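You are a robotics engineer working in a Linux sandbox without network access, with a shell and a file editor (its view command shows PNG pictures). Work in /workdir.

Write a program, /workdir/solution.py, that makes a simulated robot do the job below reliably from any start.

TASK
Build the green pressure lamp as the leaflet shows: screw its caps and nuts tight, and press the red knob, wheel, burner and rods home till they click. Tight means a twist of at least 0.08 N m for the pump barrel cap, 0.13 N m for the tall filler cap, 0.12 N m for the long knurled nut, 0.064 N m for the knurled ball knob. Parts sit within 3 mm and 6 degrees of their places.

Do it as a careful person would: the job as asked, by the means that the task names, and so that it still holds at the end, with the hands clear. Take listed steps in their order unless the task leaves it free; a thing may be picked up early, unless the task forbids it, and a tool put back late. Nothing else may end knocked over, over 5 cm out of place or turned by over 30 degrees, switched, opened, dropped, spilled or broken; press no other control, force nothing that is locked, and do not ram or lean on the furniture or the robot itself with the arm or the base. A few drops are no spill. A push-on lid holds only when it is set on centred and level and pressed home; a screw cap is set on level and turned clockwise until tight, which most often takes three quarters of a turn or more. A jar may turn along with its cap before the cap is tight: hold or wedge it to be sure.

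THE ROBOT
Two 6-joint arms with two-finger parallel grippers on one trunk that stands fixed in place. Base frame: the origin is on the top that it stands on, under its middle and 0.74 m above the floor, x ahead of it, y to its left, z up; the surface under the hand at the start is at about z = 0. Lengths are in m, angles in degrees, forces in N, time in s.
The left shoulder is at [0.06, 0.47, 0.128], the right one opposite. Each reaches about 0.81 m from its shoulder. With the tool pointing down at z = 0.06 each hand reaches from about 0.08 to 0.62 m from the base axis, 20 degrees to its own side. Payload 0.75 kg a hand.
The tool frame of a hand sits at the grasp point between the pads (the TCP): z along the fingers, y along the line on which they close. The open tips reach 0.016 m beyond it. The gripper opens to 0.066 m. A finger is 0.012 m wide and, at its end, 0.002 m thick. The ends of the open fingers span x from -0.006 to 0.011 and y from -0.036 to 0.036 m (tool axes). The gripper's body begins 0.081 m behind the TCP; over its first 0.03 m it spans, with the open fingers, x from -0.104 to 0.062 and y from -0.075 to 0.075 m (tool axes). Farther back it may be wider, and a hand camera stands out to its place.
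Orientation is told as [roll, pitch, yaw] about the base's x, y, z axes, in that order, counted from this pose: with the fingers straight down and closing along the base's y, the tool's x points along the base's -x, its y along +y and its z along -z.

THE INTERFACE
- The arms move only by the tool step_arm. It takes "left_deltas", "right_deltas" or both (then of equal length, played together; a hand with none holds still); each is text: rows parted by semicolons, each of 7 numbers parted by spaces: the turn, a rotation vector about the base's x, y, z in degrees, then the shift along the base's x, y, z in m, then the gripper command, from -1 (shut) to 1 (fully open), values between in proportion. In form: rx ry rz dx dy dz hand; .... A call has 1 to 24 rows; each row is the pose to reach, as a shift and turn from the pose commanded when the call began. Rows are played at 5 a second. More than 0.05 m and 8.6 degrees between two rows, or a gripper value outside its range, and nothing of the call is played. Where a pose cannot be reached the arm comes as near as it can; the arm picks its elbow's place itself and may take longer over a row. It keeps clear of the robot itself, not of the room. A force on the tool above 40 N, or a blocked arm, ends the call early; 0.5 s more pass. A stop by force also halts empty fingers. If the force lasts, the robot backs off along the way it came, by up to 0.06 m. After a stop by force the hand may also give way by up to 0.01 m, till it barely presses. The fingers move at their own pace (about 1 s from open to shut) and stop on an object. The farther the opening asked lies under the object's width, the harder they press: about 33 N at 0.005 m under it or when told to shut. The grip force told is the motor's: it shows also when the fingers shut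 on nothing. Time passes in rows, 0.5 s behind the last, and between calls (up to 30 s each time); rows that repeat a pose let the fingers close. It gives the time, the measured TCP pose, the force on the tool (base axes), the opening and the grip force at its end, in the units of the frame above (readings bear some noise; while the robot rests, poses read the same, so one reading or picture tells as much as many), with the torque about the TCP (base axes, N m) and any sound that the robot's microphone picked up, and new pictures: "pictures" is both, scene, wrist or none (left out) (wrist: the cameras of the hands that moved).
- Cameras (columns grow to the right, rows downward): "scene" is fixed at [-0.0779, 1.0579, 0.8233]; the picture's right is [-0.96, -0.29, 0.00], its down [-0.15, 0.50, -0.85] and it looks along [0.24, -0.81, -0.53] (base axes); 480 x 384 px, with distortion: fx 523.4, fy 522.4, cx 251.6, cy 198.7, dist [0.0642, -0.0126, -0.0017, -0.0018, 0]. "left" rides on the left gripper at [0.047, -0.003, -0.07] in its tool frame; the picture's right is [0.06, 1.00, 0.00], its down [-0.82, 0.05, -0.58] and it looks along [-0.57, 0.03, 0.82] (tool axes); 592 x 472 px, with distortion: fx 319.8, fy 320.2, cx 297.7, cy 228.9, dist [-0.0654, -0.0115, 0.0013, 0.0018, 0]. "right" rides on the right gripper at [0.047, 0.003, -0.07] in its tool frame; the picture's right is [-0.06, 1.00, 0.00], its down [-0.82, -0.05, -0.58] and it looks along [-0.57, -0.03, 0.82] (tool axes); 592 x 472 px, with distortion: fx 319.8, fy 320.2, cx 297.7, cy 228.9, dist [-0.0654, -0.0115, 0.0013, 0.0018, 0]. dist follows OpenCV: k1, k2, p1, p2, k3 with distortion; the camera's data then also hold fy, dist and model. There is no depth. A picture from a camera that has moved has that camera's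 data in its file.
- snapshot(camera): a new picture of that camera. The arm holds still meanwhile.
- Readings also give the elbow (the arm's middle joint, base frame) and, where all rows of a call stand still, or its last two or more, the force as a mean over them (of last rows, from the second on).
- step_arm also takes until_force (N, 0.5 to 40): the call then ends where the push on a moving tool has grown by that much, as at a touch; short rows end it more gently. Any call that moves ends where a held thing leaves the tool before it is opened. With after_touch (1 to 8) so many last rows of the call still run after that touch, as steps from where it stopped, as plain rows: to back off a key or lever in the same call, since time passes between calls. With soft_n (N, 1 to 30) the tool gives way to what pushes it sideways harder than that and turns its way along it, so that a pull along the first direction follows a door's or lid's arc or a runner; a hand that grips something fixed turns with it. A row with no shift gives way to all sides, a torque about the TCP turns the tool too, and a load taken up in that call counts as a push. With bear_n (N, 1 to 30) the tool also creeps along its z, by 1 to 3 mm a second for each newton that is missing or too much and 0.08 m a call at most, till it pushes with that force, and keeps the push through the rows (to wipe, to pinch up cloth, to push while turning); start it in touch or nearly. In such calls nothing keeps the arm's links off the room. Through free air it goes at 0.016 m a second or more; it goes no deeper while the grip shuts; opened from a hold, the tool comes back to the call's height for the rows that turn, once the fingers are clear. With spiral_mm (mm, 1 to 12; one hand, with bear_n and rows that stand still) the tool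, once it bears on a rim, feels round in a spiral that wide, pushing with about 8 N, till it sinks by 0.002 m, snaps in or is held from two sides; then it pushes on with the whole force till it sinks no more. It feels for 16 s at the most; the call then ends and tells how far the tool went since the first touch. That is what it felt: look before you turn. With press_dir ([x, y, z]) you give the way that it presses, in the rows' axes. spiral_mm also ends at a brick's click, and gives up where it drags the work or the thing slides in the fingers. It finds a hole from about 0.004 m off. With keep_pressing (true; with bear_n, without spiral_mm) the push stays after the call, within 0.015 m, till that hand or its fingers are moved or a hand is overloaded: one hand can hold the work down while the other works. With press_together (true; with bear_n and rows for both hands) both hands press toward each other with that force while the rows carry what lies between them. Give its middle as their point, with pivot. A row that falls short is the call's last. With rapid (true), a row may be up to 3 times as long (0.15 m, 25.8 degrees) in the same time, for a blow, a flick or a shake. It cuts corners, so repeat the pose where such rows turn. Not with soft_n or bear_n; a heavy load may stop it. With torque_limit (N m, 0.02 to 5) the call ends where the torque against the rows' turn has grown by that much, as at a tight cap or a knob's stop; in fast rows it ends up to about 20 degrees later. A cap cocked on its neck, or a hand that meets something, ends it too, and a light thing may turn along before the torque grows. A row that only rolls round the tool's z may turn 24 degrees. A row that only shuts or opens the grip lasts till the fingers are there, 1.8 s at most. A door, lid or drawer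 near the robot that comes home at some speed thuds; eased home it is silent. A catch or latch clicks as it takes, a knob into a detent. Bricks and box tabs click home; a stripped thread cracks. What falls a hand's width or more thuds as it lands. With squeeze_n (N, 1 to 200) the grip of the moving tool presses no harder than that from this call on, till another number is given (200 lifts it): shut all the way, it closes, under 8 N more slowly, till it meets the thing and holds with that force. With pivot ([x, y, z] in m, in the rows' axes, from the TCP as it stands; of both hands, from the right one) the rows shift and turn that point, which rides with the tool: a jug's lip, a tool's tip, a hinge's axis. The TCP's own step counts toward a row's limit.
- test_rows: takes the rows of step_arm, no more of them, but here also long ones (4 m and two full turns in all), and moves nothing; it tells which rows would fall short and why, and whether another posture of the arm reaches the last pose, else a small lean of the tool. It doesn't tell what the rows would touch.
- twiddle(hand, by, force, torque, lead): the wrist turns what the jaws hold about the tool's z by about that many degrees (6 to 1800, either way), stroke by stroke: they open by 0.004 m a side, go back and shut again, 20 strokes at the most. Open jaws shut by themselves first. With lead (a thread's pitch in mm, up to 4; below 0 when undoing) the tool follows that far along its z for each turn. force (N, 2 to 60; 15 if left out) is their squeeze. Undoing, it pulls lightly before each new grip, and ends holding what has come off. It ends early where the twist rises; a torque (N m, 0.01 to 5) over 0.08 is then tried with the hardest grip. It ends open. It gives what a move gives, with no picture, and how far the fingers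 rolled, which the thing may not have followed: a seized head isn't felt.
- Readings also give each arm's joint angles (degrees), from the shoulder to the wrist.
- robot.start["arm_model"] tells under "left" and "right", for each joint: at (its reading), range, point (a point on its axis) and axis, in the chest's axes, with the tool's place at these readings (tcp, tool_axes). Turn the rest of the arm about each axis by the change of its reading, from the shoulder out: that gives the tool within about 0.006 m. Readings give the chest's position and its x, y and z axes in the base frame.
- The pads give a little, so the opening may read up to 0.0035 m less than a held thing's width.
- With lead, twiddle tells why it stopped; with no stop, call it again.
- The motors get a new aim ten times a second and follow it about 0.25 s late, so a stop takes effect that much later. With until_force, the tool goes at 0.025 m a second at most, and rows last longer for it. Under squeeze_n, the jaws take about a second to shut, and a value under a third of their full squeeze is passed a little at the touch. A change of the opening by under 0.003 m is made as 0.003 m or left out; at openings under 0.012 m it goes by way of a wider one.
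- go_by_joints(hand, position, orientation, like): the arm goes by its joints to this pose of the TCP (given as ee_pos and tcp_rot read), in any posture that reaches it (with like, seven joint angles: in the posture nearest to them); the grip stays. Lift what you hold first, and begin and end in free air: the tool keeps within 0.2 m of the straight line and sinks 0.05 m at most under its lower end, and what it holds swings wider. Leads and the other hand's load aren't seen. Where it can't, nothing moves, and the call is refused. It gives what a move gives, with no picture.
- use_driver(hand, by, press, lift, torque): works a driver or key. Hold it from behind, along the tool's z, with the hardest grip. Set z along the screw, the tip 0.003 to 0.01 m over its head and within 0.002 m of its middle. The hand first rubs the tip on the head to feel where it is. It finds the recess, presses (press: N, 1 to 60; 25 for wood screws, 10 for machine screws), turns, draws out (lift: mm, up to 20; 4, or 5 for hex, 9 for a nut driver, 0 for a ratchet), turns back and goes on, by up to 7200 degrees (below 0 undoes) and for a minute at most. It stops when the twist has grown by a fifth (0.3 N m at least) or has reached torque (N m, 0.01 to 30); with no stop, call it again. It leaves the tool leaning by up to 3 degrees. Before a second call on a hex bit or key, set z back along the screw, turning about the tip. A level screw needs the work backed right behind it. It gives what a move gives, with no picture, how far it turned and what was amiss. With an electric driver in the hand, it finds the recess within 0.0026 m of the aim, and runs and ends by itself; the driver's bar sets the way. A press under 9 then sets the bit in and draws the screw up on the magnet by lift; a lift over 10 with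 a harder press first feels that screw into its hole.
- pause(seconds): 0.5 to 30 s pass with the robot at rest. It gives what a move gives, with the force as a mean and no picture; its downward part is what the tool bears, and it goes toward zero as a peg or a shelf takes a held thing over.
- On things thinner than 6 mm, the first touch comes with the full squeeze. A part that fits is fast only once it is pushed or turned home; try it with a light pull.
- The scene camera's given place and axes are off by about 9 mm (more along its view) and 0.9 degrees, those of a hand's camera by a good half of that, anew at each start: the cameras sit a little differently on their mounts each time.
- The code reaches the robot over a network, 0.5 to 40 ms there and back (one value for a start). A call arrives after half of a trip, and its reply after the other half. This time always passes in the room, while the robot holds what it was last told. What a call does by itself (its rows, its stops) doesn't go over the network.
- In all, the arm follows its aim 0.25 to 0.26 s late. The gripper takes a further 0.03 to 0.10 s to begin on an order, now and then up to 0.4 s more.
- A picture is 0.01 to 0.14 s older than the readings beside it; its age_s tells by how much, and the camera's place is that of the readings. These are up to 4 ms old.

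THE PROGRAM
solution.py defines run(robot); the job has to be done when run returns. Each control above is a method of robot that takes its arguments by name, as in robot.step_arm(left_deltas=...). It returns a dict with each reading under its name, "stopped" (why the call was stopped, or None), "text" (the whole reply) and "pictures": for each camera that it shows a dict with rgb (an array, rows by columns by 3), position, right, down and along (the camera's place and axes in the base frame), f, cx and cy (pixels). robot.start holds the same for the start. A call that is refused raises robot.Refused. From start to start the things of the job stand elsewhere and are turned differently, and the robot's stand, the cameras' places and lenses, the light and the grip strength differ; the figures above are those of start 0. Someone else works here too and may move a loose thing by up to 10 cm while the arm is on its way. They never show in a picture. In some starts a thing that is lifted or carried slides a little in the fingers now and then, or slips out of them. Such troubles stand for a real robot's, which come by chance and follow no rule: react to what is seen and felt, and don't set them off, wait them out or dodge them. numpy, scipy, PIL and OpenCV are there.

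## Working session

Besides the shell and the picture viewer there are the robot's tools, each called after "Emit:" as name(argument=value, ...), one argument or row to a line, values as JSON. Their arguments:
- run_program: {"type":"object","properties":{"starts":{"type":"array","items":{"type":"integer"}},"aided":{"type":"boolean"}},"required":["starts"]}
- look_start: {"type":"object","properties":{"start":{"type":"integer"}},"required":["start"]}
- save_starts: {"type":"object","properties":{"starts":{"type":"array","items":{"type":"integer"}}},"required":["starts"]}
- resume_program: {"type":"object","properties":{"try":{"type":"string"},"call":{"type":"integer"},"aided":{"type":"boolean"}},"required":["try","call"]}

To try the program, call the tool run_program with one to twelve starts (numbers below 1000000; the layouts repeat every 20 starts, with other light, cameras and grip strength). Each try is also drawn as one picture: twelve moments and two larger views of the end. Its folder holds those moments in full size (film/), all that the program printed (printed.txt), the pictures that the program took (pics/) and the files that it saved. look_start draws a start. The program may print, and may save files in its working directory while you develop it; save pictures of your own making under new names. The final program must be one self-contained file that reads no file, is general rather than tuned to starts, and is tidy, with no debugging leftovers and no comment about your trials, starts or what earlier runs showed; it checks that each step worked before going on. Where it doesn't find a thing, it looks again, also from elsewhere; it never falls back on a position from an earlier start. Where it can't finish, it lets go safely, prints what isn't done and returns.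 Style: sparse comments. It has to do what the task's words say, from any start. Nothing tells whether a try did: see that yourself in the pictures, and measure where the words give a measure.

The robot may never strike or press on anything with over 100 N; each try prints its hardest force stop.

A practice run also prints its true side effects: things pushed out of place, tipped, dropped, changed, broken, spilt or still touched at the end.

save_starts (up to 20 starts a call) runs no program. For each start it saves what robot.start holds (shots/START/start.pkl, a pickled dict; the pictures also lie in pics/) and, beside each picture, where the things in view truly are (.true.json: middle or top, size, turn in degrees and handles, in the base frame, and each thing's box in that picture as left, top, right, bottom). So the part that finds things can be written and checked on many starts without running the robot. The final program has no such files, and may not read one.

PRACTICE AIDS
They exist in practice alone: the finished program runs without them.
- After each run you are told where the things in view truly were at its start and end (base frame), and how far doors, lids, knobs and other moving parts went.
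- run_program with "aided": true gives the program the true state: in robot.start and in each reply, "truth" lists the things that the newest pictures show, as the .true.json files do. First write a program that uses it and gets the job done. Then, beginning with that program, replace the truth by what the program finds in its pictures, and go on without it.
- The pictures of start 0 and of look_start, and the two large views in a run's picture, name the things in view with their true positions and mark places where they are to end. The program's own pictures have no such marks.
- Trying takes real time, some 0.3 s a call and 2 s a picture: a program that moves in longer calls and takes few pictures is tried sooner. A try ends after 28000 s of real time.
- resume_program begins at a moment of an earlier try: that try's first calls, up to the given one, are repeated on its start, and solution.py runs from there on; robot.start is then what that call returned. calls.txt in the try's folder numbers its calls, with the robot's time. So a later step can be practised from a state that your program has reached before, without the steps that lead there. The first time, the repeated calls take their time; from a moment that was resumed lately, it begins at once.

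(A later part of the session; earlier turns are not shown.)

```bash
cd /workdir/dev; cat p4_arm.py; cat p7_plan.py | sed -n 120,256p
```

```text
# ---------------------------------------------------------------- arms (in axes at the shoulder)

UPPER, KINK, FORE, TOOL = np.hypot(0.0595, 0.3), np.arctan2(0.0595, 0.3), 0.3, 0.1998
LIMITS = np.array([(-74, -45, 28, -140, 20, -166), (74, 66, 168, 140, 121, 166)]) * DEG
OPEN, HARD = 0.066, 200


def spins(axis, a):
    K = np.cross(np.eye(3), axis)
    return np.eye(3) + np.sin(a)[..., None, None] * K + (1 - np.cos(a))[..., None, None] * (K @ K)


def frames(t, R):
    T = np.zeros(np.broadcast_shapes(t.shape[:-1], R.shape[:-2]) + (4, 4))
    T[..., :3, :3], T[..., :3, 3], T[..., 3, 3] = R, t, 1
    return T


def chain(Q):
    """The tool's poses at the joint angles Q, with the joints' points and axes."""
    R, p, points, axes = np.eye(3), np.zeros(Q.shape[:-1] + (3,)), [], []
    links = [(0, 0, 0), (0.0595, 0, 0.3), (0, 0, FORE), (0, 0, 0), (0, 0, 0), (0, 0, TOOL)]
    for j, (axis, link) in enumerate(zip((Z, Y, Y, Z, Y, Z), links)):
        R = R @ spins(axis, Q[..., j])
        points.append(p)
        axes.append(R @ axis)
        p = p + R @ link
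    return frames(p, R), np.stack(points, -2), np.stack(axes, -2)


def jacobian(q):
    T, points, axes = chain(q)
    return T, np.c_[np.cross(axes, T[:3, 3] - points), axes].T


def angles(T):
    """The joint angles for tool poses, elbow up and wrist bent down; NaN out of reach."""
    w = T[..., :3, 3] - TOOL * T[..., :3, 2]
    far, slope = norm(w, axis=-1), np.arctan2(np.hypot(w[..., 0], w[..., 1]), w[..., 2])
    with np.errstate(invalid='ignore'):
        upper = slope - np.arccos((UPPER ** 2 + far ** 2 - FORE ** 2) / (2 * UPPER * far)) - KINK
        fore = slope + np.arccos((FORE ** 2 + far ** 2 - UPPER ** 2) / (2 * FORE * far))
    waist = np.arctan2(w[..., 1], w[..., 0])
    M = spins(Y, -fore) @ spins(Z, -waist) @ T[..., :3, :3]
    return np.stack([waist, upper, fore - upper, np.arctan2(M[..., 1, 2], M[..., 0, 2]),
                     np.arccos(M[..., 2, 2].clip(-1, 1)), np.arctan2(M[..., 2, 1], -M[..., 2, 0])], -1)


def loads(Q):
    """The lever of the hand's weight about each joint."""
    T, points, axes = chain(Q)
    return -np.cross(axes, (T[..., :3, 3] - 0.11 * T[..., :3, 2])[..., None, :] - points)[..., 2]


def read_pose(position, rpy):
    return frame(position, Rotation.from_euler('xyz', rpy, degrees=True).as_matrix() @ np.diag([-1.0, 1, -1]))


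class Arm:
    """One arm: its readings, what has been learnt of their errors, and its commands."""

    BASE, ZERO, SAG, MOUNT, DRIFT = (slice(k, k + 6) for k in range(0, 30, 6))
    WANDER = spread(0.35, 0.1)
    UNKNOWN = block_diag(spread([6, 3, 2], 0.4), np.diag([0.1, 0.8, 0.8, 3, 3, 3.5]) ** 2 * DEG ** 2,
                         np.diag([0.01, 0.6, 1.2, 2, 2, 0.01]) ** 2 * DEG ** 2, spread([6, 6, 9], 0.6), WANDER)

    def __init__(self, world, side, start):
        self.world, self.side, self.slot = world, side, None
        self.shoulder = np.array(start['arm_model'][side]['point'][1]) + np.round(start['chest position'], 3)
        self.signs = np.array([-1, 1, 1, -1, 1, -1]) if side == 'left' else np.ones(6)
        self.errors, self.wood = np.zeros(30), (4.78, 0.235, -0.415)
        self.q = self.other = None
        self.hand, self.held, self.sure = 1.0, None, False
        self.slack = self.idle = np.zeros(6)
        self.friction = np.array([(0, 0, 0.14, 0), (0, -2.7, 0.3, 1.8), (-0.35, 0, 0.5, 0),
                                  (0, -3, 0.13, 0), (-0.1, 0, 0.22, 0), (0, 0, 0.2, 0)]) * DEG
        self.doubt = np.array([np.diag([0.1, 0.3, 0.08, 0.3]), np.diag([0.3, 1, 0.3, 0.7]), np.diag([0.4, 0.5, 0.2, 0.3]),
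                               *[np.diag([0.1, 1, 0.08, 0.3])] * 3]) ** 2 * DEG ** 2
        self.fingers = [Thing('finger', FINGERS[k], parent=self) for k in (-1, 1)]
        self.body, self.forearm = Thing('hand', HAND, parent=self), Thing('forearm', FOREARM)
        self.read(start)
        self.command = chain(self.q + self.lag(self.q)[0])[0]
        camera = start['pictures'][side]
        self.mount = inv(read_pose(start[side + '_ee_pos'], start[side + '_tcp_rot'])) @ frame(
            camera['position'], np.array([camera['right'], camera['down'], camera['along']]).T)
        self.mount[:3, :3] = rot(rotvec(self.mount[:3, :3]))

    def read(self, reply):
        q = np.array(reply[self.side + '_joint angles'])[[0, 1, 3, 4, 5, 6]] * self.signs * DEG
        self.reading = shifted(read_pose(reply[self.side + '_ee_pos'], reply[self.side + '_tcp_rot']), -self.shoulder)
        T, J = jacobian(q)
        weight = np.r_[np.full(3, 1 / (0.07 * MM)), np.full(3, 1 / (0.04 * DEG))]
        J, e = J * weight[:, None], gap(self.reading, T) * weight
        q = q + np.linalg.solve(J.T @ J + np.eye(6) / (0.04 * DEG) ** 2, J.T @ e)
        self.travel = 0 if self.q is None else norm(q - self.q)
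        self.q, self.opening = q, reply[self.side + '_opening']
        self.force, self.moment = (np.array(reply[self.side + key]) for key in ('_force', '_moment'))
        for thing, k in zip(self.fingers, (-1, 1)):
            thing.local = frame(k * Y * self.opening / 2)
        self.correct(self.errors, 0)

    def state(self):
        return self.errors

    def correct(self, state, d):
        self.errors = e = state + d
        self.base = nudge(frame(self.shoulder), e[self.BASE])
        self.load = loads(self.q)
        T, self.J = jacobian(self.q + e[self.ZERO] + e[self.SAG] * self.load)
        self.T = nudge(self.base @ T, e[self.DRIFT])

    def sway(self, n):
        A, L = np.zeros((6, n)), lever(self.T[:3, 3])
        J = L @ np.kron(np.eye(2), self.base[:3, :3]) @ self.J
        A[:, self.slot] = np.c_[lever(self.base[:3, 3]), J, J * self.load, np.zeros((6, 6)), L]
        return A

    def camera(self):
        return self.T @ nudge(self.mount, self.errors[self.MOUNT])

    def camera_sway(self, n):
        A = self.sway(n)
        A[:, self.slot][:, self.MOUNT] = carry(self.T) @ lever(self.mount[:3, 3])
        return A

    def posed(self, Q):
        """The tool's true poses and the joints' points at the readings Q."""
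        T, points, _ = chain(Q + self.errors[self.ZERO] + self.errors[self.SAG] * loads(Q))
        return self.base @ T, apply(self.base, points)

    def bulk(self, q, opening):
        """The fingers, hand and forearm at a posture, as things that hide others."""
        T, joints = self.posed(q)
        fingers = [thing.at(T @ frame(k * Y * opening / 2)) for thing, k in zip(self.fingers, (-1, 1))]
        return [*fingers, self.body.at(T), self.forearm.at(frame(joints[2], swing(Z, unit(joints[3] - joints[2]))))]

    def solve(self, T):
        """The readings at which the tool truly has the poses T."""
        drift = self.errors[self.DRIFT]
        Q = angles(inv(self.base) @ frames(T[..., :3, 3] - drift[:3], rot(-drift[3:]) @ T[..., :3, :3]))
        Q = Q - self.errors[self.ZERO]
        return Q - self.errors[self.SAG] * loads(Q - self.errors[self.SAG] * loads(Q))

    def lag(self, Q):
        """How far the joints hang behind their command, and how far friction holds them either way."""
        g = loads(Q)
        a, b, c, d = self.friction.T
        return a + b * g, np.maximum(c + d * np.abs(g), 0.05 * DEG)

    def surplus(self):
        """How far the command leads the joints beyond their lag and friction."""
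        middle, play = self.lag(self.q)
        return np.nan_to_num(angles(self.command) - self.q - middle - self.slack * play)

    def learn(self, ways):
        lead = np.nan_to_num(angles(self.command) - self.q)
        for j in np.flatnonzero(ways):
            h = np.array([1, self.load[j], ways[j], ways[j] * abs(self.load[j])])
            gain = self.doubt[j] @ h / (h @ self.doubt[j] @ h + (0.25 * DEG) ** 2)
            self.friction[j] += gain * np.clip(lead[j] - h @ self.friction[j], -0.7 * DEG, 0.7 * DEG)
            self.doubt[j] -= np.outer(gain, h @ self.doubt[j])

    def send(self, poses, **options):
        """Commands the poses, one a row or more. Returns whether the arm was let through."""
        poses = self.split(poses)
        for k in range(0, len(poses), 24):
            steps = [gap(T, self.command) for T in poses[k:k + 24]]
            rows = ['%.3f %.3f %.3f %.5f %.5f %.5f %.4f' % (*d[3:] / DEG, *d[:3], self.hand) for d in steps]
            reply = self.world.call('step_arm', **{self.side + '_deltas': '; '.join(rows)}, **options)
            self.command = poses[k:k + 24][-1]
            if reply['stopped'] or 'out of reach' in reply['text']:
                self.command, self.sure, self.slack, self.idle = self.reading, False, np.zeros(6), np.zeros(6)
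                return False
        return True

    def grip(self, opening, **options):
        self.hand = 2 * np.clip(opening / OPEN, 0, 1) - 1
        self.send([self.command], **options)

    def follow(self, Q, stride=30 * MM, learn=False, pace=6.5 * DEG, **options):
        """Follows a joint path that begins where the arm is, leading each joint by its lag."""
        T = chain(Q)[0]
        turn = np.arccos(np.clip((np.einsum('nij,nij->n', T[1:, :3, :3], T[:-1, :3, :3]) - 1) / 2, -1, 1))
        cost = np.maximum(norm(np.diff(T[:, :3, 3], axis=0), axis=1) / stride, turn / pace)
        cost = np.r_[0, np.cumsum(np.maximum(cost, np.abs(np.diff(Q, axis=0)).max(1) / (9 * DEG)))]
        n = max(1, int(np.ceil(cost[-1])))
        marks = np.linspace(0, cost[-1], n + 1)
        if n > 2:
            marks = np.r_[0, marks[1] / 3, marks[1:-1], marks[-1] - marks[1] / 3, marks[-1]]
        Q = np.array([np.interp(marks, cost, column) for column in Q.T]).T
        middle, play = self.lag(Q)
        slack, stuck, run, bias, aims = self.slack, Q[0], np.zeros(6), self.surplus(), []
        for k in range(1, len(Q)):
            moved = np.abs(Q[k] - stuck) > 0.04 * DEG
            way = np.where(moved, np.sign(Q[k] - stuck), slack)
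            run = np.where(way == slack, run, 0) + (Q[k] - stuck) * moved
            slack, stuck = way, np.where(moved, Q[k], stuck)
            aims.append(Q[k] + middle[k] + slack * play[k] + bias * np.exp(-(norm(Q[k] - Q[0]) / 0.25) ** 2))
        if not self.send(chain(np.array(aims))[0], **options):
            return False
        self.slack = slack
        if learn and self.sure and norm(Q[-1] - Q[0]) > 0.25:
            self.learn(np.where(np.abs(run) > 1.5 * DEG, slack, 0))
        return True

    def split(self, poses):
        """Puts in rows wherever a step would be too long."""
        out, last = [], self.command
        for T in poses:
            d = gap(T, last)
            rolls = norm(d[:3]) + norm(np.cross(d[3:], last[:3, 2])) < 1e-6
            n = int(max(norm(d[:3]) / 0.049, norm(d[3:]) / ((23 if rolls else 8.5) * DEG))) + 1
            out += [nudge(last, d * (k + 1) / n) for k in range(n)]
            last = T
        return out

    def anchor(self):
        """Makes the commanded pose known, by giving one outright."""
        q = self.q + self.lag(self.q)[0]
        T = shifted(chain(q)[0], self.shoulder)
        rpy = Rotation.from_matrix(T[:3, :3] @ np.diag([-1.0, 1, -1])).as_euler('xyz', degrees=True)
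        try:
            self.world.call('go_by_joints', hand=self.side, position=T[:3, 3].tolist(), orientation=rpy.tolist(),
                            like=np.insert(q * self.signs / DEG, 2, 0).tolist())
        except self.world.robot.Refused:
            return
        self.command, self.sure, self.slack, self.idle = chain(q)[0], True, np.zeros(6), np.zeros(6)
            if wide == WIDE and arm.held is not None:
                return self.route(goal, opening, 0.6 * WIDE)
            raise Trouble(f'the {arm.side} arm finds no clear way')
        path = np.r_[trees[0][-1], trees[1][-1][-2::-1]]
        for _ in range(40 * (n > 0)):
            i, j = np.sort(RANDOM.integers(-5, len(path) + 5, 2).clip(0, len(path) - 1))
            cut = leg(path[i], path[j])
            if np.allclose(cut[-1], path[j]) and len(cut) <= j - i:
                path = np.r_[path[:i], cut, path[j + 1:]]
        return path

    def samples(self, ends, count):
        """Random postures between and round the ends, ever more widely strewn."""
        wild = np.linspace(0.4, 1.5, count)[:, None]
        Q = ends[0] + RANDOM.uniform(-0.5, 1.5, (count, 1)).clip(0, 1) * (ends[1] - ends[0])
        T = self.arm.posed(Q)[0]
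        T[:, :3, 3] += wild * (RANDOM.normal((0, 0, 0.1), 0.08, (count, 3)) - 0.05 * T[:, :3, 2])
        moved = self.arm.solve(T)
        Q = Q + wild * RANDOM.normal([0, -20, -5, 0, 0, 0], [20, 15, 15, 8, 15, 15], Q.shape) * DEG
        Q = np.where(np.isfinite(strain(moved))[:, None] & (RANDOM.random((count, 1)) < 0.7), moved, Q)
        return Q[np.isfinite(strain(Q))]


def travel(arm, goal, opening=None):
    """Goes to a posture through free air. Fingers that are to open wider wait with it if they have no room yet."""
    if opening is not None and opening < arm.opening - 5 * MM:
        arm.grip(opening)
    room, widest = Room(arm), max(arm.opening, opening or 0)
    cramped = widest > arm.opening + 2 * MM and room.margins(arm.q[None], widest)[0] < 8 * MM
    path = room.route(goal, arm.opening if cramped else widest)
    path[0] = arm.q
    if opening is not None and not cramped:
        arm.hand = 2 * opening / OPEN - 1
    if not arm.follow(path, 30 * MM if arm.held is None else 24 * MM, True):
        raise Trouble(f'the {arm.side} arm was stopped on its way')
    if cramped:
        arm.grip(opening)
    if room.margins(arm.q[None], arm.opening)[0] > 6 * MM:
        arm.anchor()


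def park(arm):
    travel(arm, REST * [1 if arm.side == 'left' else -1, 1, 1, 1, 1, 1], OPEN)


def line(arm, goal, stride=15 * MM):
    """Moves the tool straight to a pose."""
    Q = arm.solve(between(arm.T, goal))
    if not np.isfinite(Q).all() or np.abs(np.diff(Q, axis=0)).max() > 20 * DEG:
        raise Trouble(f'the {arm.side} arm cannot reach that far')
    if not arm.follow(Q - Q[0] + arm.q, stride):
        raise Trouble(f'the {arm.side} arm was stopped')
    arm.idle, arm.sure = arm.surplus(), False


def withdraw(arm):
    """Draws the open hand out from between the parts, upward or back along the fingers."""
    room, back, choices = Room(arm), -arm.T[:3, 2], []
    for way, length in itertools.product((Z, unit(Z + back), back), (0.03, 0.045, 0.06, 0.08)):
        goal = shifted(arm.T, way * length)
        margins = room.margins(arm.solve(between(arm.T, goal)), arm.opening)
        choices.append((min(margins[-1], WIDE) + 5 * min(margins.min() - margins[0], 0) - 0.03 * length, goal))
    line(arm, max(choices, key=lambda choice: choice[0])[1])


def creep(arm, goal, point):
    """One small move to the goal, minding most where a point of the tool gets to, and sparing joints that would
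    have to turn back. Returns whether there was anything to gain."""
    weight = 1 / np.r_[0.15 * MM, 0.15 * MM, 0.5 * MM, 0.4 * DEG, 0.4 * DEG, 0.4 * DEG]
    e = weight * gap(goal @ frame(point), arm.T @ frame(point))
    J = weight[:, None] * lever(-arm.T[:3, :3] @ point) @ np.kron(np.eye(2), arm.base[:3, :3]) @ arm.J
    least, best = e @ e - 3, None
    for free in np.array(list(itertools.product((0, 1), repeat=6))[1:]):
        dq = np.linalg.solve((J * free).T @ (J * free) + np.eye(6) / DEG ** 2, (J * free).T @ e)
        cost = norm(J @ dq - e) ** 2 + free @ ((np.sign(dq) != arm.slack) * [2, 30, 15, 2, 3, 1] + 0.2)
        if cost < least:
            least, best = cost, dq
    say('     creep', e / weight / np.r_[[MM] * 3, [DEG] * 3], None if best is None else best / DEG, arm.slack, arm.force)  #D
    if best is not None and not arm.follow(np.array([arm.q, arm.q + best]), 4 * MM):
        raise Trouble(f'the {arm.side} arm was stopped')
    return best is not None


def above(arm, goal, point):
    return apply(arm.T, point)[2] - apply(goal, point)[2]


def steer(arm, goal, point, steps=4, spare=1.2 * MM):
    """Creeps to the goal; the tool may stay under it by spare."""
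    for _ in range(steps):
        height = above(arm, goal, point)
        if not creep(arm, shifted(goal, np.clip(height, -spare, 0) * Z), point):
            break


def lower(arm, goal, point):
    """Creeps down the upright line to the goal, or until the tool meets something; returns how far it fell short."""
    calm = max(arm.force[2], 3.0)
    for k in range(60):
        height = above(arm, goal, point)
        stride = min(height, 2.5 * MM) if height < 9 * MM or k < 2 else min(height - 6.5 * MM, 10 * MM)
        if height < 0.7 * MM or not creep(arm, shifted(goal, (height - stride) * Z), point):
            break
        if height - above(arm, goal, point) > 0.7 * stride:
            calm = min(max(arm.force[2], 2.0), calm + 1.5)
        if arm.force[2] > calm + 6:
            break
    return above(arm, goal, point)


def sights(arm, target, distances, slopes):
    """Postures from which the camera sees the target clear of the fingers, with each one's line of sight."""
    grid = itertools.product(np.arange(0, 360, 15.0), slopes, (0, -35, 35, -70, 70, -110, 110), distances)
    way, slope, roll, far = (np.array(list(grid)) * [DEG, DEG, DEG, 1]).T
    V = spins(Z, way) @ spins(Y, np.pi / 2 + slope)
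    R = V @ spins(Z, roll) @ rot(Y * 17 * DEG)
    Q = arm.solve(frames(target - far[:, None] * V[:, :, 2] - R @ arm.mount[:3, 3], R))
    k = np.isfinite(strain(Q))
    return Q[k], V[k, :, 2], far[k], roll[k]


def visit(arm, Q, cost, suits=None):
    """Goes to the cheapest of the postures Q that is clear and suits."""
    room = Room(arm)
    order = np.argsort(cost + 0.6 * strain(Q) + 0.15 * norm((Q - arm.q) * STRAIN, axis=1))[:1200]
    for k in np.array_split(order, len(order) // 24 + 1):
        for i in k[room.margins(Q[k], OPEN) > WIDE + 8 * MM]:
            if suits is None or suits(i):
                return travel(arm, Q[i], OPEN)
    raise Trouble(f'the {arm.side} arm finds no place to look from')


def aim(arm, target, way, slope, far):
    """Points the camera at the target, as nearly as it can along that heading and slope (degrees)."""
    Q, lines, distance, roll = sights(arm, target, far * np.array([0.85, 1, 1.2]), slope + np.array([-24, -12, 0, 10]))
    wish = heading(way * DEG) * np.cos(slope * DEG) - Z * np.sin(slope * DEG)
    visit(arm, Q, 2 * norm(lines - wish, axis=1) + 2 * np.abs(distance / far - 1) + 0.3 * np.abs(roll))
```

```bash
cd /workdir; cat /tmp/seg; R=018 /tmp/seg 86 ball | grep -v "^ *$" | awk 'NR>330 && NR<420' | cut -c1-230
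```

```text
#!/bin/bash
awk -v a="STEP $2\$" '$0~a{f=1;next} /STEP /{f=0} f' /workdir/runs/${R:-013}_start$1/out.txt
2008/1992      poised [0.22 0.19 1.17]
2009/1993    gripped opening 24.4 [1.2 0.5 2.6]
2010/1997      turn True 45.0 44.3 [  0.78  -4.31 292.65] [1.1 0.9 3. ] twist 0.03 lag 0.65 op 24.8 []
2013/1998   fit l2012r2013 21 0.57 [319, 276] cam 0.0 
2013/1998   fit l2012r2013 21 0.57 [319, 276] cam 0.0 
2013/1998   fit l2012r2013 21 0.57 [319, 276] cam 0.0 rod 2 0.5 rod 4 0.5 wheel 0.5
2013/1998   fit l2012 22 0.55 [324] cam 0.0 
2013/1998   fit r2013 22 0.67 [575] cam 0.0 
2013/1998   fit l2012r2013 ['ball'] 0.61 [53, 121] cam 0.0 
2013/1998    observe ball True (0.3 -3.4 275.8|2.7 -0.8 -56.9) local (-0.1 0.5 263.5|2.8 -0.6 -45.6)
2013/1998    stroke False borne 0.00 (-0.1 0.5 263.5|2.5 -0.7 -45.6) tank (-0.2 -4.0 12.3|-0.0 0.1 -11.3) []
2014/2000      turn True 0.0 0.3 [ -0.05  -3.86 292.2 ] [-0.1  0.2  0. ] twist -0.10 lag -0.33 op 30.7 []
2014/2000      poised [ 0.09 -0.    0.95]
2015/2001    gripped opening 24.8 [-0.1  1.7  2. ]
2016/2005      turn True 45.0 44.2 [  0.19  -4.61 293.36] [ 1.6 -0.1  5. ] twist 0.06 lag 0.79 op 24.5 []
2019/2006   fit l2018r2019 21 0.58 [321, 277] cam 0.0 
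2019/2006   fit l2018r2019 21 0.57 [321, 277] cam 0.0 
2019/2006   fit l2018r2019 21 0.57 [321, 277] cam 0.0 
2019/2006   fit l2018 22 0.55 [326] cam 0.0 
2019/2006   fit r2019 22 0.67 [582] cam 0.1 
2019/2006   fit l2018r2019 ['ball'] 0.62 [55, 119] cam 0.0 
2019/2006    observe ball True (0.4 -3.5 275.6|2.7 -0.9 -56.8) local (-0.0 0.5 263.3|2.8 -0.7 -45.6)
2019/2006    stroke False borne 0.00 (-0.0 0.5 263.3|2.6 -0.8 -45.6) tank (-0.2 -4.0 12.3|-0.0 0.1 -11.2) []
2020/2008      turn True 0.0 0.4 [ -0.38  -4.13 293.2 ] [1.2 0.1 0.5] twist -0.04 lag -0.43 op 31.5 []
2020/2008      creep [ 0.3   0.27 -2.08 -1.5   1.28  0.78] [ 0.    0.    0.42 -0.02 -0.34 -0.54] [ 1. -1.  1. -1. -1. -1.] [1.2 0.1 0.5]
2021/2009      poised [ 0.39  0.54 -0.2 ]
2022/2010    gripped opening 25.2 [2.  2.7 6.1]
2023/2014      turn True 45.0 44.3 [  0.16  -3.98 290.55] [3.1 2.4 4.4] twist 0.06 lag 0.55 op 25.0 []
2026/2014   fit l2025r2026 21 0.57 [318, 280] cam 0.0 
2026/2014   fit l2025r2026 21 0.57 [318, 280] cam 0.0 
2026/2014   fit l2025r2026 21 0.56 [318, 280] cam 0.0 
2026/2014   fit l2025 22 0.54 [323] cam 0.0 
2026/2014   fit r2026 22 0.67 [586] cam 0.0 
2026/2014   fit l2025r2026 ['ball'] 0.60 [52, 120] cam 0.0 
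2026/2014   fit l2025r2026 ['ball'] 0.60 [52, 120] cam 0.0 
2026/2014   fit l2025r2026 ['ball'] 0.60 [52, 120] cam 0.0 
2026/2014    observe ball True (0.4 -3.5 275.5|2.6 -1.0 -56.7) local (-0.1 0.5 263.2|2.7 -0.8 -45.6)
2026/2014    stroke False borne 0.00 (-0.1 0.5 263.2|2.6 -0.8 -45.6) tank (-0.1 -4.1 12.3|-0.0 0.1 -11.1) []
2027/2016      turn True 0.0 0.3 [  0.21  -3.95 290.53] [1.4 1.5 2.2] twist -0.04 lag -0.46 op 31.0 []
2027/2016      poised [ 0.3  -0.05 -0.46]
2028/2017    gripped opening 25.2 [-0.1 -1.6 -0.2]
2029/2022      turn True 45.0 44.6 [  0.31  -4.43 290.74] [ 0.3 -0.2  0.9] twist 0.03 lag 0.44 op 25.0 []
2032/2022   fit l2031r2032 21 0.58 [315, 280] cam 0.0 
2032/2022   fit l2031r2032 21 0.57 [315, 280] cam 0.0 
2032/2022   fit l2031r2032 21 0.57 [315, 280] cam 0.0 
2032/2022   fit l2031 22 0.55 [321] cam 0.0 
2032/2022   fit r2032 22 0.67 [584] cam 0.1 
2032/2022   fit l2031r2032 ['ball'] 0.62 [52, 120] cam 0.0 
2032/2022    observe ball True (0.4 -3.5 275.4|2.7 -0.8 -56.5) local (-0.1 0.5 263.1|2.9 -0.6 -45.6)
2032/2022    stroke False borne 0.00 (-0.1 0.5 263.1|2.6 -0.8 -45.6) tank (-0.1 -4.1 12.3|-0.0 0.1 -10.9) []
2033/2024      turn True 0.0 0.7 [  0.08  -3.74 290.46] [-1.9 -5.  -5.1] twist -0.06 lag -0.70 op 31.0 []
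2033/2024      poised [ 0.18  0.17 -0.4 ]
2034/2025    gripped opening 25.6 [0.8 1.8 2.2]
2035/2028      turn True 45.0 44.2 [ -0.03  -4.08 290.28] [-2.7 -5.5  0.3] twist 0.03 lag 0.61 op 24.6 []
2038/2030   fit l2037r2038 21 0.57 [313, 277] cam 0.0 
2038/2030   fit l2037r2038 21 0.57 [313, 277] cam 0.0 
2038/2030   fit l2037r2038 21 0.57 [313, 277] cam 0.0 plunger 0.7 rod 1 0.6 rod 2 0.7 rod 3 0.5 rod 4 0.6 knob 0.6 wheel 0.6 pump cap 0.7 strainer 0.5 filler cap 0.5
2038/2030   fit l2037 22 0.55 [320] cam 0.0 
2038/2030   fit r2038 22 0.67 [588] cam 0.0 
2038/2030   fit l2037r2038 ['ball'] 0.57 [52, 120] cam 0.0 
2038/2030   fit l2037r2038 ['ball'] 0.57 [52, 120] cam 0.0 
2038/2030   fit l2037r2038 ['ball'] 0.57 [52, 120] cam 0.0 
2038/2030    observe ball True (0.4 -3.5 275.3|2.7 -1.0 -56.5) local (-0.1 0.5 263.0|2.8 -0.8 -45.6)
2038/2030    stroke False borne 0.00 (-0.1 0.5 263.0|2.6 -0.9 -45.6) tank (-0.2 -4.1 12.3|-0.0 0.1 -10.9) []
2039/2032      turn True 0.0 0.5 [ -0.21  -4.25 290.1 ] [-1.5 -2.5 -3.8] twist -0.07 lag -0.68 op 30.6 []
2039/2032      poised [-0.06 -0.34 -0.66]
2040/2033    gripped opening 25.3 [-2.4 -3.7  0.6]
2041/2037      turn True 45.0 44.3 [  0.02  -4.21 290.73] [ 1.1 -1.5  0.4] twist 0.02 lag 0.56 op 24.5 []
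2044/2038   fit l2043r2044 21 0.57 [313, 281] cam 0.0 
2044/2038   fit l2043r2044 21 0.57 [313, 281] cam 0.0 
2044/2038   fit l2043r2044 21 0.57 [313, 281] cam 0.0 plunger 1.0 rod 1 1.0 rod 2 1.0 rod 3 1.0 rod 4 0.9 knob 1.0 wheel 0.9 pump cap 1.0 strainer 0.9 filler cap 0.9
2044/2038   fit l2043 22 0.54 [319] cam 0.0 
2044/2038   fit r2044 22 0.68 [586] cam 0.0 
2044/2038   fit l2043r2044 ['ball'] 0.60 [54, 123] cam 0.0 
2044/2038    observe ball True (0.3 -3.6 275.2|2.7 -1.0 -56.7) local (-0.1 0.4 262.9|2.8 -0.8 -45.6)
2044/2038    stroke False borne 0.00 (-0.1 0.4 262.9|2.6 -0.9 -45.6) tank (-0.2 -4.1 12.3|-0.0 0.1 -11.1) []
2045/2040      turn True 0.0 0.2 [ -0.13  -3.17 291.6 ] [1.8 2.6 1.9] twist -0.07 lag -0.36 op 30.5 []
2045/2040      poised [0.08 0.8  0.92]
2046/2041    gripped opening 24.8 [-0.1 -0.8  3.3]
2047/2044      turn True 45.0 44.2 [  0.15  -4.31 290.51] [ 0.4 -0.8 -0.2] twist 0.04 lag 0.83 op 24.8 []
2050/2046   fit l2049r2050 21 0.58 [314, 278] cam 0.0 
2050/2046   fit l2049r2050 21 0.58 [314, 278] cam 0.0 plunger 1.0 rod 1 1.0 rod 2 1.0 rod 3 1.0 rod 4 1.0 knob 1.0 wheel 1.0 pump cap 1.0 strainer 0.9 filler cap 0.9
2050/2046   fit l2049r2050 21 0.57 [314, 278] cam 0.0 generator 0.7 plunger 1.4 rod 1 1.5 rod 2 1.5 rod 3 1.4 rod 4 1.4 knob 1.4 wheel 1.4 pump cap 1.4 strainer 1.3 filler cap 1.4 nut 0.7
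2050/2046   fit l2049 22 0.55 [321] cam 0.0 
2050/2046   fit r2050 22 0.68 [586] cam 0.0 
2050/2046   fit l2049r2050 ['ball'] 0.60 [52, 120] cam 0.0 
2050/2046   fit l2049r2050 ['ball'] 0.60 [52, 120] cam 0.0 
2050/2046   fit l2049r2050 ['ball'] 0.60 [52, 120] cam 0.0 
2050/2046    observe ball True (0.3 -3.5 275.1|2.6 -0.8 -57.2) local (-0.1 0.4 262.8|2.7 -0.6 -45.6)
```

```bash
cd /workdir; R=018 /tmp/seg 86 ball | grep -E "turn|gripped|stroke|poised" | cut -c1-150 | awk 'NR>330 && NR<390'
```

```text
2282/2331    gripped opening 24.8 [-3.3 -4.6 -0.1]
2283/2332      turn True 1.5 0.7 [ -0.35  -3.39 288.09] [-1.6 -2.5  0.1] twist 0.04 lag 0.79 op 24.8 []
2284/2333      turn True 3.0 2.4 [ -0.35  -3.47 288.28] [-3.  -3.3 -0.2] twist -0.02 lag 0.58 op 24.6 []
2285/2334      turn True 4.5 4.4 [ -0.29  -3.57 288.49] [-0.7 -0.4 -0.9] twist -0.02 lag 0.09 op 24.5 []
2286/2335      turn True 6.0 5.6 [ -0.29  -3.57 288.49] [-2.1 -3.3  0.1] twist 0.01 lag 0.39 op 24.5 []
2287/2336      turn True 7.5 7.0 [ -0.17  -3.65 288.61] [-2.2 -2.7 -0.1] twist 0.00 lag 0.48 op 24.4 []
2288/2339      turn True 45.0 44.3 [ -0.    -4.21 288.67] [-3.8 -4.9 -0.8] twist 0.01 lag 0.68 op 24.8 []
2291/2340    stroke False borne 0.02 (-0.6 0.6 259.7|2.5 -0.7 -45.6) tank (0.3 -3.8 12.3|-0.0 0.1 -11.0) []
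2292/2342      turn True 0.0 0.3 [ -0.21  -3.61 288.85] [-3.2 -3.3 -2.5] twist -0.04 lag -0.32 op 30.7 []
2292/2342      poised [-0.12 -0.16  1.33]
2293/2343    gripped opening 24.8 [1.  1.7 4.9]
2294/2344      turn True 1.5 1.0 [ -0.43  -3.29 288.96] [-3.2 -5.3 -0.9] twist 0.01 lag 0.41 op 24.8 []
2295/2345      turn True 3.0 2.7 [ -0.41  -3.28 289.17] [-2.6 -2.2 -0.5] twist 0.02 lag 0.19 op 24.5 []
2296/2346      turn True 4.5 3.9 [ -0.42  -3.29 289.26] [ 0.8 -0.5  2.6] twist -0.04 lag 0.49 op 24.5 []
2297/2347      turn True 6.0 5.3 [ -0.33  -3.31 289.25] [-0.2 -0.3  2.2] twist 0.01 lag 0.63 op 24.4 []
2298/2348      turn True 7.5 7.1 [ -0.24  -3.39 289.36] [-1.7 -1.9  0.6] twist -0.01 lag 0.28 op 24.4 []
2299/2351      turn True 45.0 44.3 [ -0.33  -3.97 288.76] [-0.5 -0.4  1.8] twist 0.02 lag 0.59 op 24.3 []
2302/2352    stroke False borne 0.02 (-0.6 0.6 259.6|2.5 -0.6 -45.6) tank (0.4 -3.9 12.3|-0.0 0.1 -10.9) []
2303/2354      turn True 0.0 0.4 [ -0.24  -3.62 288.13] [-2.6 -5.4 -4.2] twist -0.05 lag -0.48 op 31.2 []
2303/2354      poised [-0.2  -0.13  0.75]
2304/2356    gripped opening 24.5 [-2.6 -2.6 -0.2]
2305/2356      turn True 1.5 0.6 [ -0.32  -3.43 288.34] [-2.  -3.7  0.9] twist 0.02 lag 0.70 op 24.5 []
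2306/2358      turn True 3.0 2.6 [ -0.12  -3.32 288.34] [1.7 3.2 7.2] twist 0.01 lag 0.20 op 24.3 []
2307/2359      turn True 4.5 3.9 [ -0.13  -3.51 288.33] [-1.2 -2.9 -0.2] twist 0.03 lag 0.39 op 24.1 []
2308/2359      turn True 6.0 5.1 [ -0.16  -3.62 288.34] [-1.8 -2.7  0. ] twist 0.05 lag 0.71 op 24.1 []
2309/2360      turn True 7.5 6.7 [ -0.05  -3.62 288.32] [-0.8 -2.4 -0.6] twist 0.02 lag 0.59 op 24.0 []
2310/2362      turn True 45.0 44.1 [  0.07  -4.2  288.25] [-2.5 -5.6 -0.7] twist 0.01 lag 0.68 op 24.6 []
2313/2364    stroke False borne 0.04 (-0.6 0.6 259.6|2.5 -0.6 -45.6) tank (0.4 -3.8 12.3|-0.0 0.1 -11.0) []
2314/2366      turn True 0.0 0.1 [  0.26  -3.17 288.66] [ 0.  -0.2  0.9] twist -0.02 lag -0.27 op 30.6 []
2314/2366      poised [0.33 0.23 1.28]
2315/2367    gripped opening 24.8 [0.  1.  6.2]
2316/2368      turn True 1.5 1.3 [ -0.1   -3.1  288.15] [-1.8 -0.7  1.9] twist -0.01 lag 0.34 op 24.8 []
2317/2369      turn True 3.0 2.6 [ -0.18  -3.21 288.28] [-2.1 -4.5  0.8] twist 0.03 lag 0.50 op 24.6 []
2318/2371      turn True 4.5 4.4 [  0.12  -3.09 288.34] [1.3 1.1 6.9] twist 0.00 lag 0.19 op 24.4 []
2319/2371      turn True 6.0 5.6 [  0.11  -3.08 288.38] [0.7 0.7 3.1] twist 0.01 lag 0.47 op 24.4 []
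2320/2373      turn True 7.5 6.9 [  0.09  -3.08 288.38] [-0.4  0.  -0.4] twist 0.03 lag 0.70 op 24.3 []
2321/2376      turn True 45.0 44.6 [  0.13  -3.95 287.87] [-3.8 -5.   0.9] twist -0.01 lag 0.50 op 24.5 []
2324/2378    stroke False borne 0.02 (-0.6 0.7 259.6|2.5 -0.6 -45.6) tank (0.3 -3.7 12.3|-0.0 0.1 -11.0) []
2325/2380      turn True 0.0 0.6 [  0.23  -3.43 288.27] [3.2 4.9 3.4] twist -0.07 lag -0.50 op 30.5 []
2325/2380      poised [ 0.26 -0.16  0.93]
2326/2381    gripped opening 24.8 [-3.4 -4.7 -0.1]
2327/2382      turn True 1.5 1.7 [ -0.52  -4.12 287.75] [-1.  -0.3  0.6] twist -0.05 lag 0.11 op 24.8 []
2328/2383      turn True 3.0 3.2 [ -0.33  -3.81 287.76] [0.3 1.3 3.5] twist -0.03 lag 0.10 op 24.6 []
2329/2384      turn True 4.5 4.5 [ -0.06  -3.34 287.93] [2.3 3.5 6.9] twist -0.02 lag 0.22 op 24.5 []
2330/2386      turn True 6.0 5.8 [ -0.08  -3.57 287.96] [0.7 0.6 0.5] twist -0.00 lag 0.49 op 24.4 []
2331/2387      turn True 7.5 7.0 [ -0.09  -3.66 288.04] [1.2 2.7 2.2] twist 0.02 lag 0.73 op 24.3 []
2332/2390      turn True 45.0 44.4 [  0.01  -3.79 288.16] [-1.8 -2.7  0.7] twist 0.05 lag 0.91 op 24.6 []
2335/2391    stroke False borne 0.01 (-0.6 0.7 259.6|2.4 -0.4 -45.7) tank (0.4 -3.7 12.3|-0.0 0.1 -11.1) []
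2336/2393      turn True 0.0 0.9 [  1.02  -3.89 287.97] [1.  1.7 2. ] twist -0.08 lag -0.61 op 31.5 []
2337/2394      poised [-0.76  0.08  0.28]
2338/2395    gripped opening 24.9 [-0.7 -2.5  0.4]
2339/2396      turn True 1.5 0.7 [ -0.55  -2.92 287.84] [0.3 0.7 1.3] twist 0.06 lag 0.86 op 24.8 []
2340/2396      turn True 3.0 2.3 [ -0.45  -3.   287.85] [1.2 1.8 1.4] twist 0.03 lag 0.79 op 24.8 []
2341/2398      turn True 4.5 4.0 [ -0.37  -2.98 287.96] [-1.2 -0.8 -1. ] twist 0.01 lag 0.53 op 24.5 []
2342/2399      turn True 6.0 5.4 [ -0.26  -3.01 287.95] [ 0.6 -2.2  0.8] twist 0.02 lag 0.66 op 24.4 []
2343/2400      turn True 7.5 7.1 [ -0.13  -2.97 288.12] [-0.3 -1.   0.5] twist 0.05 lag 0.50 op 24.3 []
2344/2403      turn True 45.0 44.3 [  0.35  -3.7  287.94] [-2.7 -4.1  0.7] twist 0.01 lag 0.78 op 24.8 []
2347/2404    stroke False borne 0.05 (-0.7 0.7 259.6|2.3 -0.3 -45.7) tank (0.3 -3.8 12.3|-0.0 0.1 -10.9) []
2348/2406      turn True 0.0 0.6 [ -0.18  -3.04 287.03] [1.7 2.5 1.8] twist -0.07 lag -0.52 op 30.7 []
```

```bash
cd /workdir; R=018 /tmp/seg 91 ball | grep -E "turn|gripped|stroke|poised" | cut -c1-150 | awk 'NR>330 && NR<380'; grep -c . runs/018_start86/calls.txt; sed -n '2400,2412p' runs/018_start86/calls.txt | cut -c1-250
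```

```text
2319/2348    gripped opening 24.8 [-1.4 -1.8 -0.5]
2320/2349      turn True 1.5 1.2 [ -5.8   -1.21 287.69] [-1.6 -1.9 -0.5] twist 0.04 lag 0.49 op 24.8 []
2321/2350      turn True 3.0 2.7 [ -5.69  -0.91 287.68] [3.7 5.2 9. ] twist -0.00 lag 0.48 op 24.8 []
2322/2351      turn True 4.5 4.1 [ -5.6   -0.8  287.57] [2.9 4.3 8.4] twist 0.00 lag 0.61 op 24.8 []
2323/2352      turn True 6.0 5.7 [ -5.78  -0.68 287.32] [ 0.8 -1.4  0.9] twist 0.00 lag 0.51 op 24.8 []
2324/2352      turn True 7.5 7.3 [ -6.    -1.04 287.32] [-1.  -3.5 -0.2] twist -0.02 lag 0.41 op 24.4 []
2325/2356      turn True 45.0 44.5 [ -5.95  -1.71 287.25] [-3.7 -3.1  0. ] twist 0.03 lag 0.73 op 24.8 []
2328/2357    stroke False borne 0.02 (-0.9 0.3 259.5|0.0 2.4 -60.3) tank (-5.7 -0.7 12.2|0.0 0.1 -7.0) []
2329/2358      turn True 0.0 0.5 [ -5.75  -1.32 287.47] [-2.1 -3.2 -2.5] twist -0.07 lag -0.30 op 31.2 []
2329/2358      poised [-0.3  -0.48  0.35]
2330/2360    gripped opening 24.8 [-1.8 -5.1  0.2]
2331/2360      turn True 1.5 1.2 [ -5.71  -1.33 287.75] [1.4 2.  3.6] twist 0.00 lag 0.60 op 24.8 []
2332/2361      turn True 3.0 2.5 [ -5.67  -1.29 287.77] [1.3 1.2 3.8] twist 0.07 lag 0.78 op 24.8 []
2333/2362      turn True 4.5 4.0 [ -5.69  -1.19 287.77] [ 0.  -0.3  0.6] twist -0.00 lag 0.78 op 24.8 []
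2334/2363      turn True 6.0 5.7 [ -5.7   -0.77 287.39] [ 3.9  5.3 10.8] twist -0.03 lag 0.62 op 24.8 []
2335/2363      turn True 7.5 7.1 [ -5.69  -0.66 287.19] [2.6 6.1 9.6] twist -0.02 lag 0.68 op 24.4 []
2336/2367      turn True 45.0 44.4 [ -5.71  -1.2  287.05] [0.2 0.1 2.9] twist 0.08 lag 0.87 op 24.8 []
2339/2368    stroke False borne 0.03 (-0.9 0.4 259.5|0.2 2.5 -60.3) tank (-5.6 -0.7 12.2|0.0 0.1 -7.1) []
2340/2369      turn True 0.0 0.8 [ -5.91  -1.3  287.21] [-3.1 -5.7 -3.8] twist -0.04 lag -0.50 op 31.2 []
2340/2369      poised [-0.49 -0.5   0.08]
2341/2370    gripped opening 24.8 [-2.5 -3.  -0.7]
2342/2371      turn True 1.5 0.9 [ -5.81  -0.9  287.38] [1.2 2.7 3.4] twist 0.03 lag 0.70 op 24.8 []
2343/2372      turn True 3.0 2.3 [ -5.72  -0.98 287.4 ] [ 0.1 -2.2  0.4] twist -0.01 lag 0.78 op 24.8 []
2344/2373      turn True 4.5 4.0 [ -5.74  -0.96 287.41] [ 0.3 -1.   0.4] twist 0.05 lag 0.63 op 24.8 []
2345/2374      turn True 6.0 5.5 [ -5.76  -0.98 287.39] [2.8 2.9 3.7] twist 0.04 lag 0.63 op 24.8 []
2346/2374      turn True 7.5 6.9 [ -5.74  -0.99 287.3 ] [1.4 1.8 4.1] twist 0.01 lag 0.68 op 24.8 []
2347/2377      turn True 45.0 44.3 [ -5.9   -1.31 287.25] [ 0.2 -1.7 -0.1] twist 0.07 lag 0.83 op 24.8 []
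2350/2378    stroke False borne 0.04 (-0.9 0.4 259.5|0.2 2.5 -60.3) tank (-5.7 -0.7 12.2|0.0 0.1 -7.1) []
2351/2380      turn True 0.0 -0.1 [ -6.06  -1.16 287.18] [0.5 1.5 2. ] twist -0.04 lag 0.20 op 31.2 []
2351/2380      poised [-0.59 -0.36  0.04]
2352/2381    gripped opening 24.8 [-1.4 -1.3 -0.6]
2353/2382      turn True 1.5 1.1 [ -5.81  -0.87 287.21] [2.  2.  5.4] twist 0.05 lag 0.58 op 24.8 []
2354/2383      turn True 3.0 2.8 [ -5.79  -0.88 287.22] [-0.6 -1.1  0.1] twist 0.01 lag 0.37 op 24.8 []
2355/2384      turn True 4.5 4.0 [ -5.78  -0.88 287.13] [2.9 3.5 5. ] twist -0.00 lag 0.65 op 24.8 []
2356/2385      turn True 6.0 5.7 [ -5.83  -0.97 287.15] [1. 1. 3.] twist 0.02 lag 0.51 op 24.8 []
2357/2386      turn True 7.5 7.0 [ -5.75  -0.98 287.14] [0.4 1.  1.5] twist 0.01 lag 0.71 op 24.4 []
2358/2389      turn True 45.0 44.5 [ -5.82  -1.33 286.99] [1.4 0.  1.3] twist 0.05 lag 0.68 op 24.8 []
2361/2390    stroke False borne 0.03 (-0.9 0.4 259.5|0.1 2.4 -60.3) tank (-5.7 -0.6 12.2|0.0 0.1 -7.2) []
2362/2392      turn True 0.0 0.6 [ -5.67  -1.35 287.18] [-1.5 -4.5 -3.3] twist -0.07 lag -0.41 op 31.2 []
2362/2392      poised [-0.21 -0.65  0.06]
2363/2393    gripped opening 24.4 [-4.1 -6.7 -2.9]
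2364/2393      turn True 1.5 1.2 [ -5.97  -1.56 287.46] [-0.9 -2.5 -0.2] twist 0.04 lag 0.56 op 24.4 []
2365/2394      turn True 3.0 2.5 [ -5.92  -1.59 287.71] [-0.3 -1.8  0.4] twist 0.05 lag 0.80 op 24.8 []
2366/2395      turn True 4.5 4.4 [ -5.82  -1.53 287.76] [-0.2 -1.4 -0.6] twist 0.03 lag 0.41 op 24.8 []
2367/2396      turn True 6.0 5.7 [ -5.83  -1.54 287.85] [-0.3 -1.  -0.2] twist -0.00 lag 0.61 op 24.8 []
2368/2396      turn True 7.5 7.1 [ -5.82  -1.47 287.84] [-0.5 -2.3  0.8] twist 0.03 lag 0.65 op 24.4 []
2369/2399      turn True 45.0 44.5 [ -5.48  -1.08 287.84] [1.5 1.  2.4] twist 0.03 lag 0.78 op 24.8 []
2372/2400    stroke False borne 0.05 (-1.0 0.3 259.5|0.0 2.3 -60.3) tank (-5.7 -0.6 12.2|0.0 0.1 -7.2) []
2373/2402      turn True 0.0 0.6 [ -5.12  -1.26 286.92] [-1.7 -2.5 -1.8] twist -0.07 lag -0.33 op 30.8 []
3034
2400 2468.8 s step_arm
2401 2471.8 s step_arm
2402 2473.0 s step_arm
2403 2473.1 s snapshot
2404 2473.1 s snapshot
2405 2474.9 s step_arm
2406 2475.8 s step_arm
2407 2476.9 s step_arm
2408 2477.7 s step_arm
2409 2479.0 s step_arm
2410 2480.3 s step_arm
2411 2481.6 s step_arm
2412 2482.4 s step_arm
```

```bash
cd /workdir/dev; cat dbg.py | head -90; cat /tmp/jl.py
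```

```text
# ---- development logging
import os, pickle, time, traceback, sys
np.set_printoptions(precision=2, suppress=True, linewidth=200)
START = int(os.getcwd().split('start')[-1]) if 'start' in os.getcwd() else -1
OUT, LOG = open('out.txt', 'w'), open('log.pkl', 'wb')
LIMIT = 1e9
class TimeUp(Exception): pass
class Rec:
    def __init__(s, robot):
        s.r, s.start, s.Refused, s.n, s.clock = robot, robot.start, robot.Refused, 0, 0
    def __getattr__(s, name):
        def f(**k):
            if s.clock > LIMIT: raise TimeUp()
            try: r = getattr(s.r, name)(**k)
            except s.Refused as e:
                say('REFUSED', name, e); pickle.dump((name, k, str(e)), LOG); raise
            s.n += 1; s.clock = r.get('clock', s.clock); s.truth = r.get('truth')
            pickle.dump((name, k, {**r, 'pictures': {c: {a: b for a, b in p.items() if a != 'rgb'} for c, p in (r.get('pictures') or {}).items()}}), LOG); LOG.flush()
            extra = [l for l in r.get('text', '').split('\n') if l and not l.startswith(('clock', 'left', 'right', 'chest'))]
            if name != 'snapshot' and (extra or r.get('stopped')): say('   >>', name, r.get('stopped'), '|'.join(extra)[:400])
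            return r
        return f
REC = None
def say(*a): print('%d/%.0f' % (REC.n, REC.clock) if REC else '', *a, file=OUT, flush=True)
KEY = {'pump cap': 'pump barrel cap', 'filler cap': 'tall filler cap', 'nut': 'long knurled nut', 'ball': 'knurled ball knob'}
NOW = None
def truly():
    return [(t['yaw'], t['centre'][2]) for t in getattr(REC, 'truth', None) or [] if t['name'] == KEY.get(NOW)] if REC and 'truth' in vars(REC) else ''
def pose(T): return '(%.1f %.1f %.1f|%.1f %.1f %.1f)' % (*T[:3, 3] / MM, *rotvec(T[:3, :3]) / DEG)
_fit = World.fit
def fit_logged(self, views, things, *a, **k):
    before = [t.T for t in things]; cam = views[0].arm.camera()
    q = _fit(self, views, things, *a, **k)
    say('  fit', ''.join(v.arm.side[0] + str(v.n) for v in views), [t.name for t in things] if len(things) < 4 else len(things), '%.2f' % q, self.count, 'cam %.1f' % (norm(gap(cam, views[0].T)[:3]) / MM),
        ' '.join('%s %.1f' % (t.name, norm(gap(t.T, b)[:3]) / MM) for t, b in zip(things, before) if norm(gap(t.T, b)[:3]) > .5 * MM))
    note(self, views, things, q)
    return q
def note(self, views, things, q):
    for view in views: pickle.dump(('fit', view.n, dict(side=view.arm.side, T=view.arm.camera(), q=q, hand={a.side: (a.T, a.opening) for a in self.arms}, fitted=[t.name for t in things], things={n: t.T for n, t in self.things.items()})), LOG)
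_track = track
def track(views, part, *a):
    r = _track(views, part, *a); note(views[0].arm.world, views, [part], r); return r
World.fit = fit_logged
_snap = World.snap
def snap_logged(self, arm):
    view = _snap(self, arm); view.n = REC.n; return view
World.snap = snap_logged
def wrap_run(f):
    def run(robot):
        global REC
        REC = Rec(robot); t0 = time.time()
        pickle.dump(('start', None, {**robot.start, 'pictures': {c: {a: b for a, b in p.items() if a != 'rgb'} for c, p in robot.start['pictures'].items()}}), LOG)
        try: f(REC)
        except Exception: say(traceback.format_exc())
        say('END wall %.0f cpu %.0f' % (time.time() - t0, time.process_time())); LOG.flush()
    return run
def report(world):
    import json, glob
    NAMES={'leather-cupped plunger':'plunger','fuel strainer':'strainer','perforated collar':'collar','burner plate':'plate','brass heat baffle':'baffle','straight generator':'generator','clean glass globe':'globe','frame top ring':'ring','green enamel hood':'hood','pump barrel cap':'pump cap','red pump knob':'knob','tall filler cap':'filler cap','black valve handwheel':'wheel','long knurled nut':'nut','twin-mantle burner':'burner'}
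    tr = {NAMES.get(t['name']): np.array(t['centre']) for f in glob.glob(f'/workdir/shots/{START%20}/pics/*.true.json') for t in json.load(open(f))['things']}
    org = np.r_[tr['plate'][:2] - [.11, .175], 0]
    say('SURVEY', ' '.join('%s:%s' % (n, 'MISSING' if n not in world.things else '%.0f' % (norm(apply(world.things[n].T, (world.things[n].cloud.max(0) + world.things[n].cloud.min(0)) / 2) - tr[n] + org) / MM) if n in tr else pose(world.things[n].T)) for n in ZONES))

import io, glob
class _P(pickle.Pickler):
    def persistent_id(s, o):
        if isinstance(o, Rec): return 'robot'
        if isinstance(o, type) and globals().get(o.__name__) is o and o.__module__ == Rec.__module__: return o.__name__
class _U(pickle.Unpickler):
    def persistent_load(s, k): return REC if k == 'robot' else globals()[k]
def checkpoint(world, tag):
    data = dict(P=world.P, members=[m.side if isinstance(m, Arm) else m.name for m in world.members],
                arms={a.side: {k: v for k, v in vars(a).items() if k not in ('world', 'other', 'fingers', 'held', 'body', 'forearm', 'view')} for a in world.arms},
                things={n: (t.local, None if t.parent is None else t.parent.name, t.slot, t.firm) for n, t in world.kit.items()}, known=list(world.things))
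    pickle.dump(data, open('ck_%.1f.pkl' % REC.clock, 'wb')); say('CHECKPOINT', tag)
def restore(robot):
    f = sorted(glob.glob('/workdir/runs/*_start%d/ck_%.1f.pkl' % (START, robot.start['clock'])))[-1]
    d = pickle.load(open(f, 'rb')); world = World.__new__(World)
    world.robot, world.P, world.sounds = robot, d['P'], []
    world.troubles, world.last_seen, world.fixed, world.setbacks = (Trouble, robot.Refused, ValueError), {}, set(), 0
    world.board = Thing('board', SHAPES['board'])
    world.kit = {name: Thing(name, SHAPES[name.rstrip(' 1234')]) for name in ('tank', *PARTS)}
    for n, (local, parent, slot, firm) in d['things'].items():
        t = world.kit[n]; t.local, t.parent, t.slot, t.firm = local, world.kit.get(parent, world.board if parent == 'board' else None), slot, firm
    world.things = {n: world.kit.get(n, world.board) for n in d['known']}
    world.arms = [Arm.__new__(Arm), Arm.__new__(Arm)]; world.left, world.right = world.arms
    for a, side, o in zip(world.arms, ('left', 'right'), world.arms[::-1]):
        vars(a).update(d['arms'][side]); a.world, a.other, a.held = world, o, None
        a.fingers = [Thing('finger', FINGERS[k], frame(k * Y * a.opening / 2), parent=a) for k in (-1, 1)]
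        a.body, a.forearm = Thing('hand', HAND, parent=a), Thing('forearm', FOREARM)
import sys
sys.path.insert(0,'/workdir/dev')
import os
keep=open('/tmp/a.png','rb').read() if os.path.exists('/tmp/a.png') else None
from off import *
if keep: open('/tmp/a.png','wb').write(keep)
run,side,a,b=sys.argv[1:5]
d,calls,fits=load_log(run)
for n in range(int(a),int(b)+1):
    name,k,r=calls[n]
    if name=='snapshot' : continue
    rows=k.get(side+'_deltas')
    if name=='step_arm' and rows is None: continue
    last=np.array(rows.split(';')[-1].split(),float) if rows else None
    print(n,'%.1f'%r['clock'],name[:4],len(rows.split(';')) if rows else '', None if last is None else '%s %s %.2f'%(last[:3].round(1),(last[3:6]*1000).round(1),last[6]),'->',(np.array(r[side+'_ee_pos'])*1000).round(1),np.array(r[side+'_joint angles'])[[0,1,3,4,5,6]],np.array(r[side+'_force']),'op %.1f'%(r[side+'_opening']*1000),(r['stopped'] or '')[:30])
```

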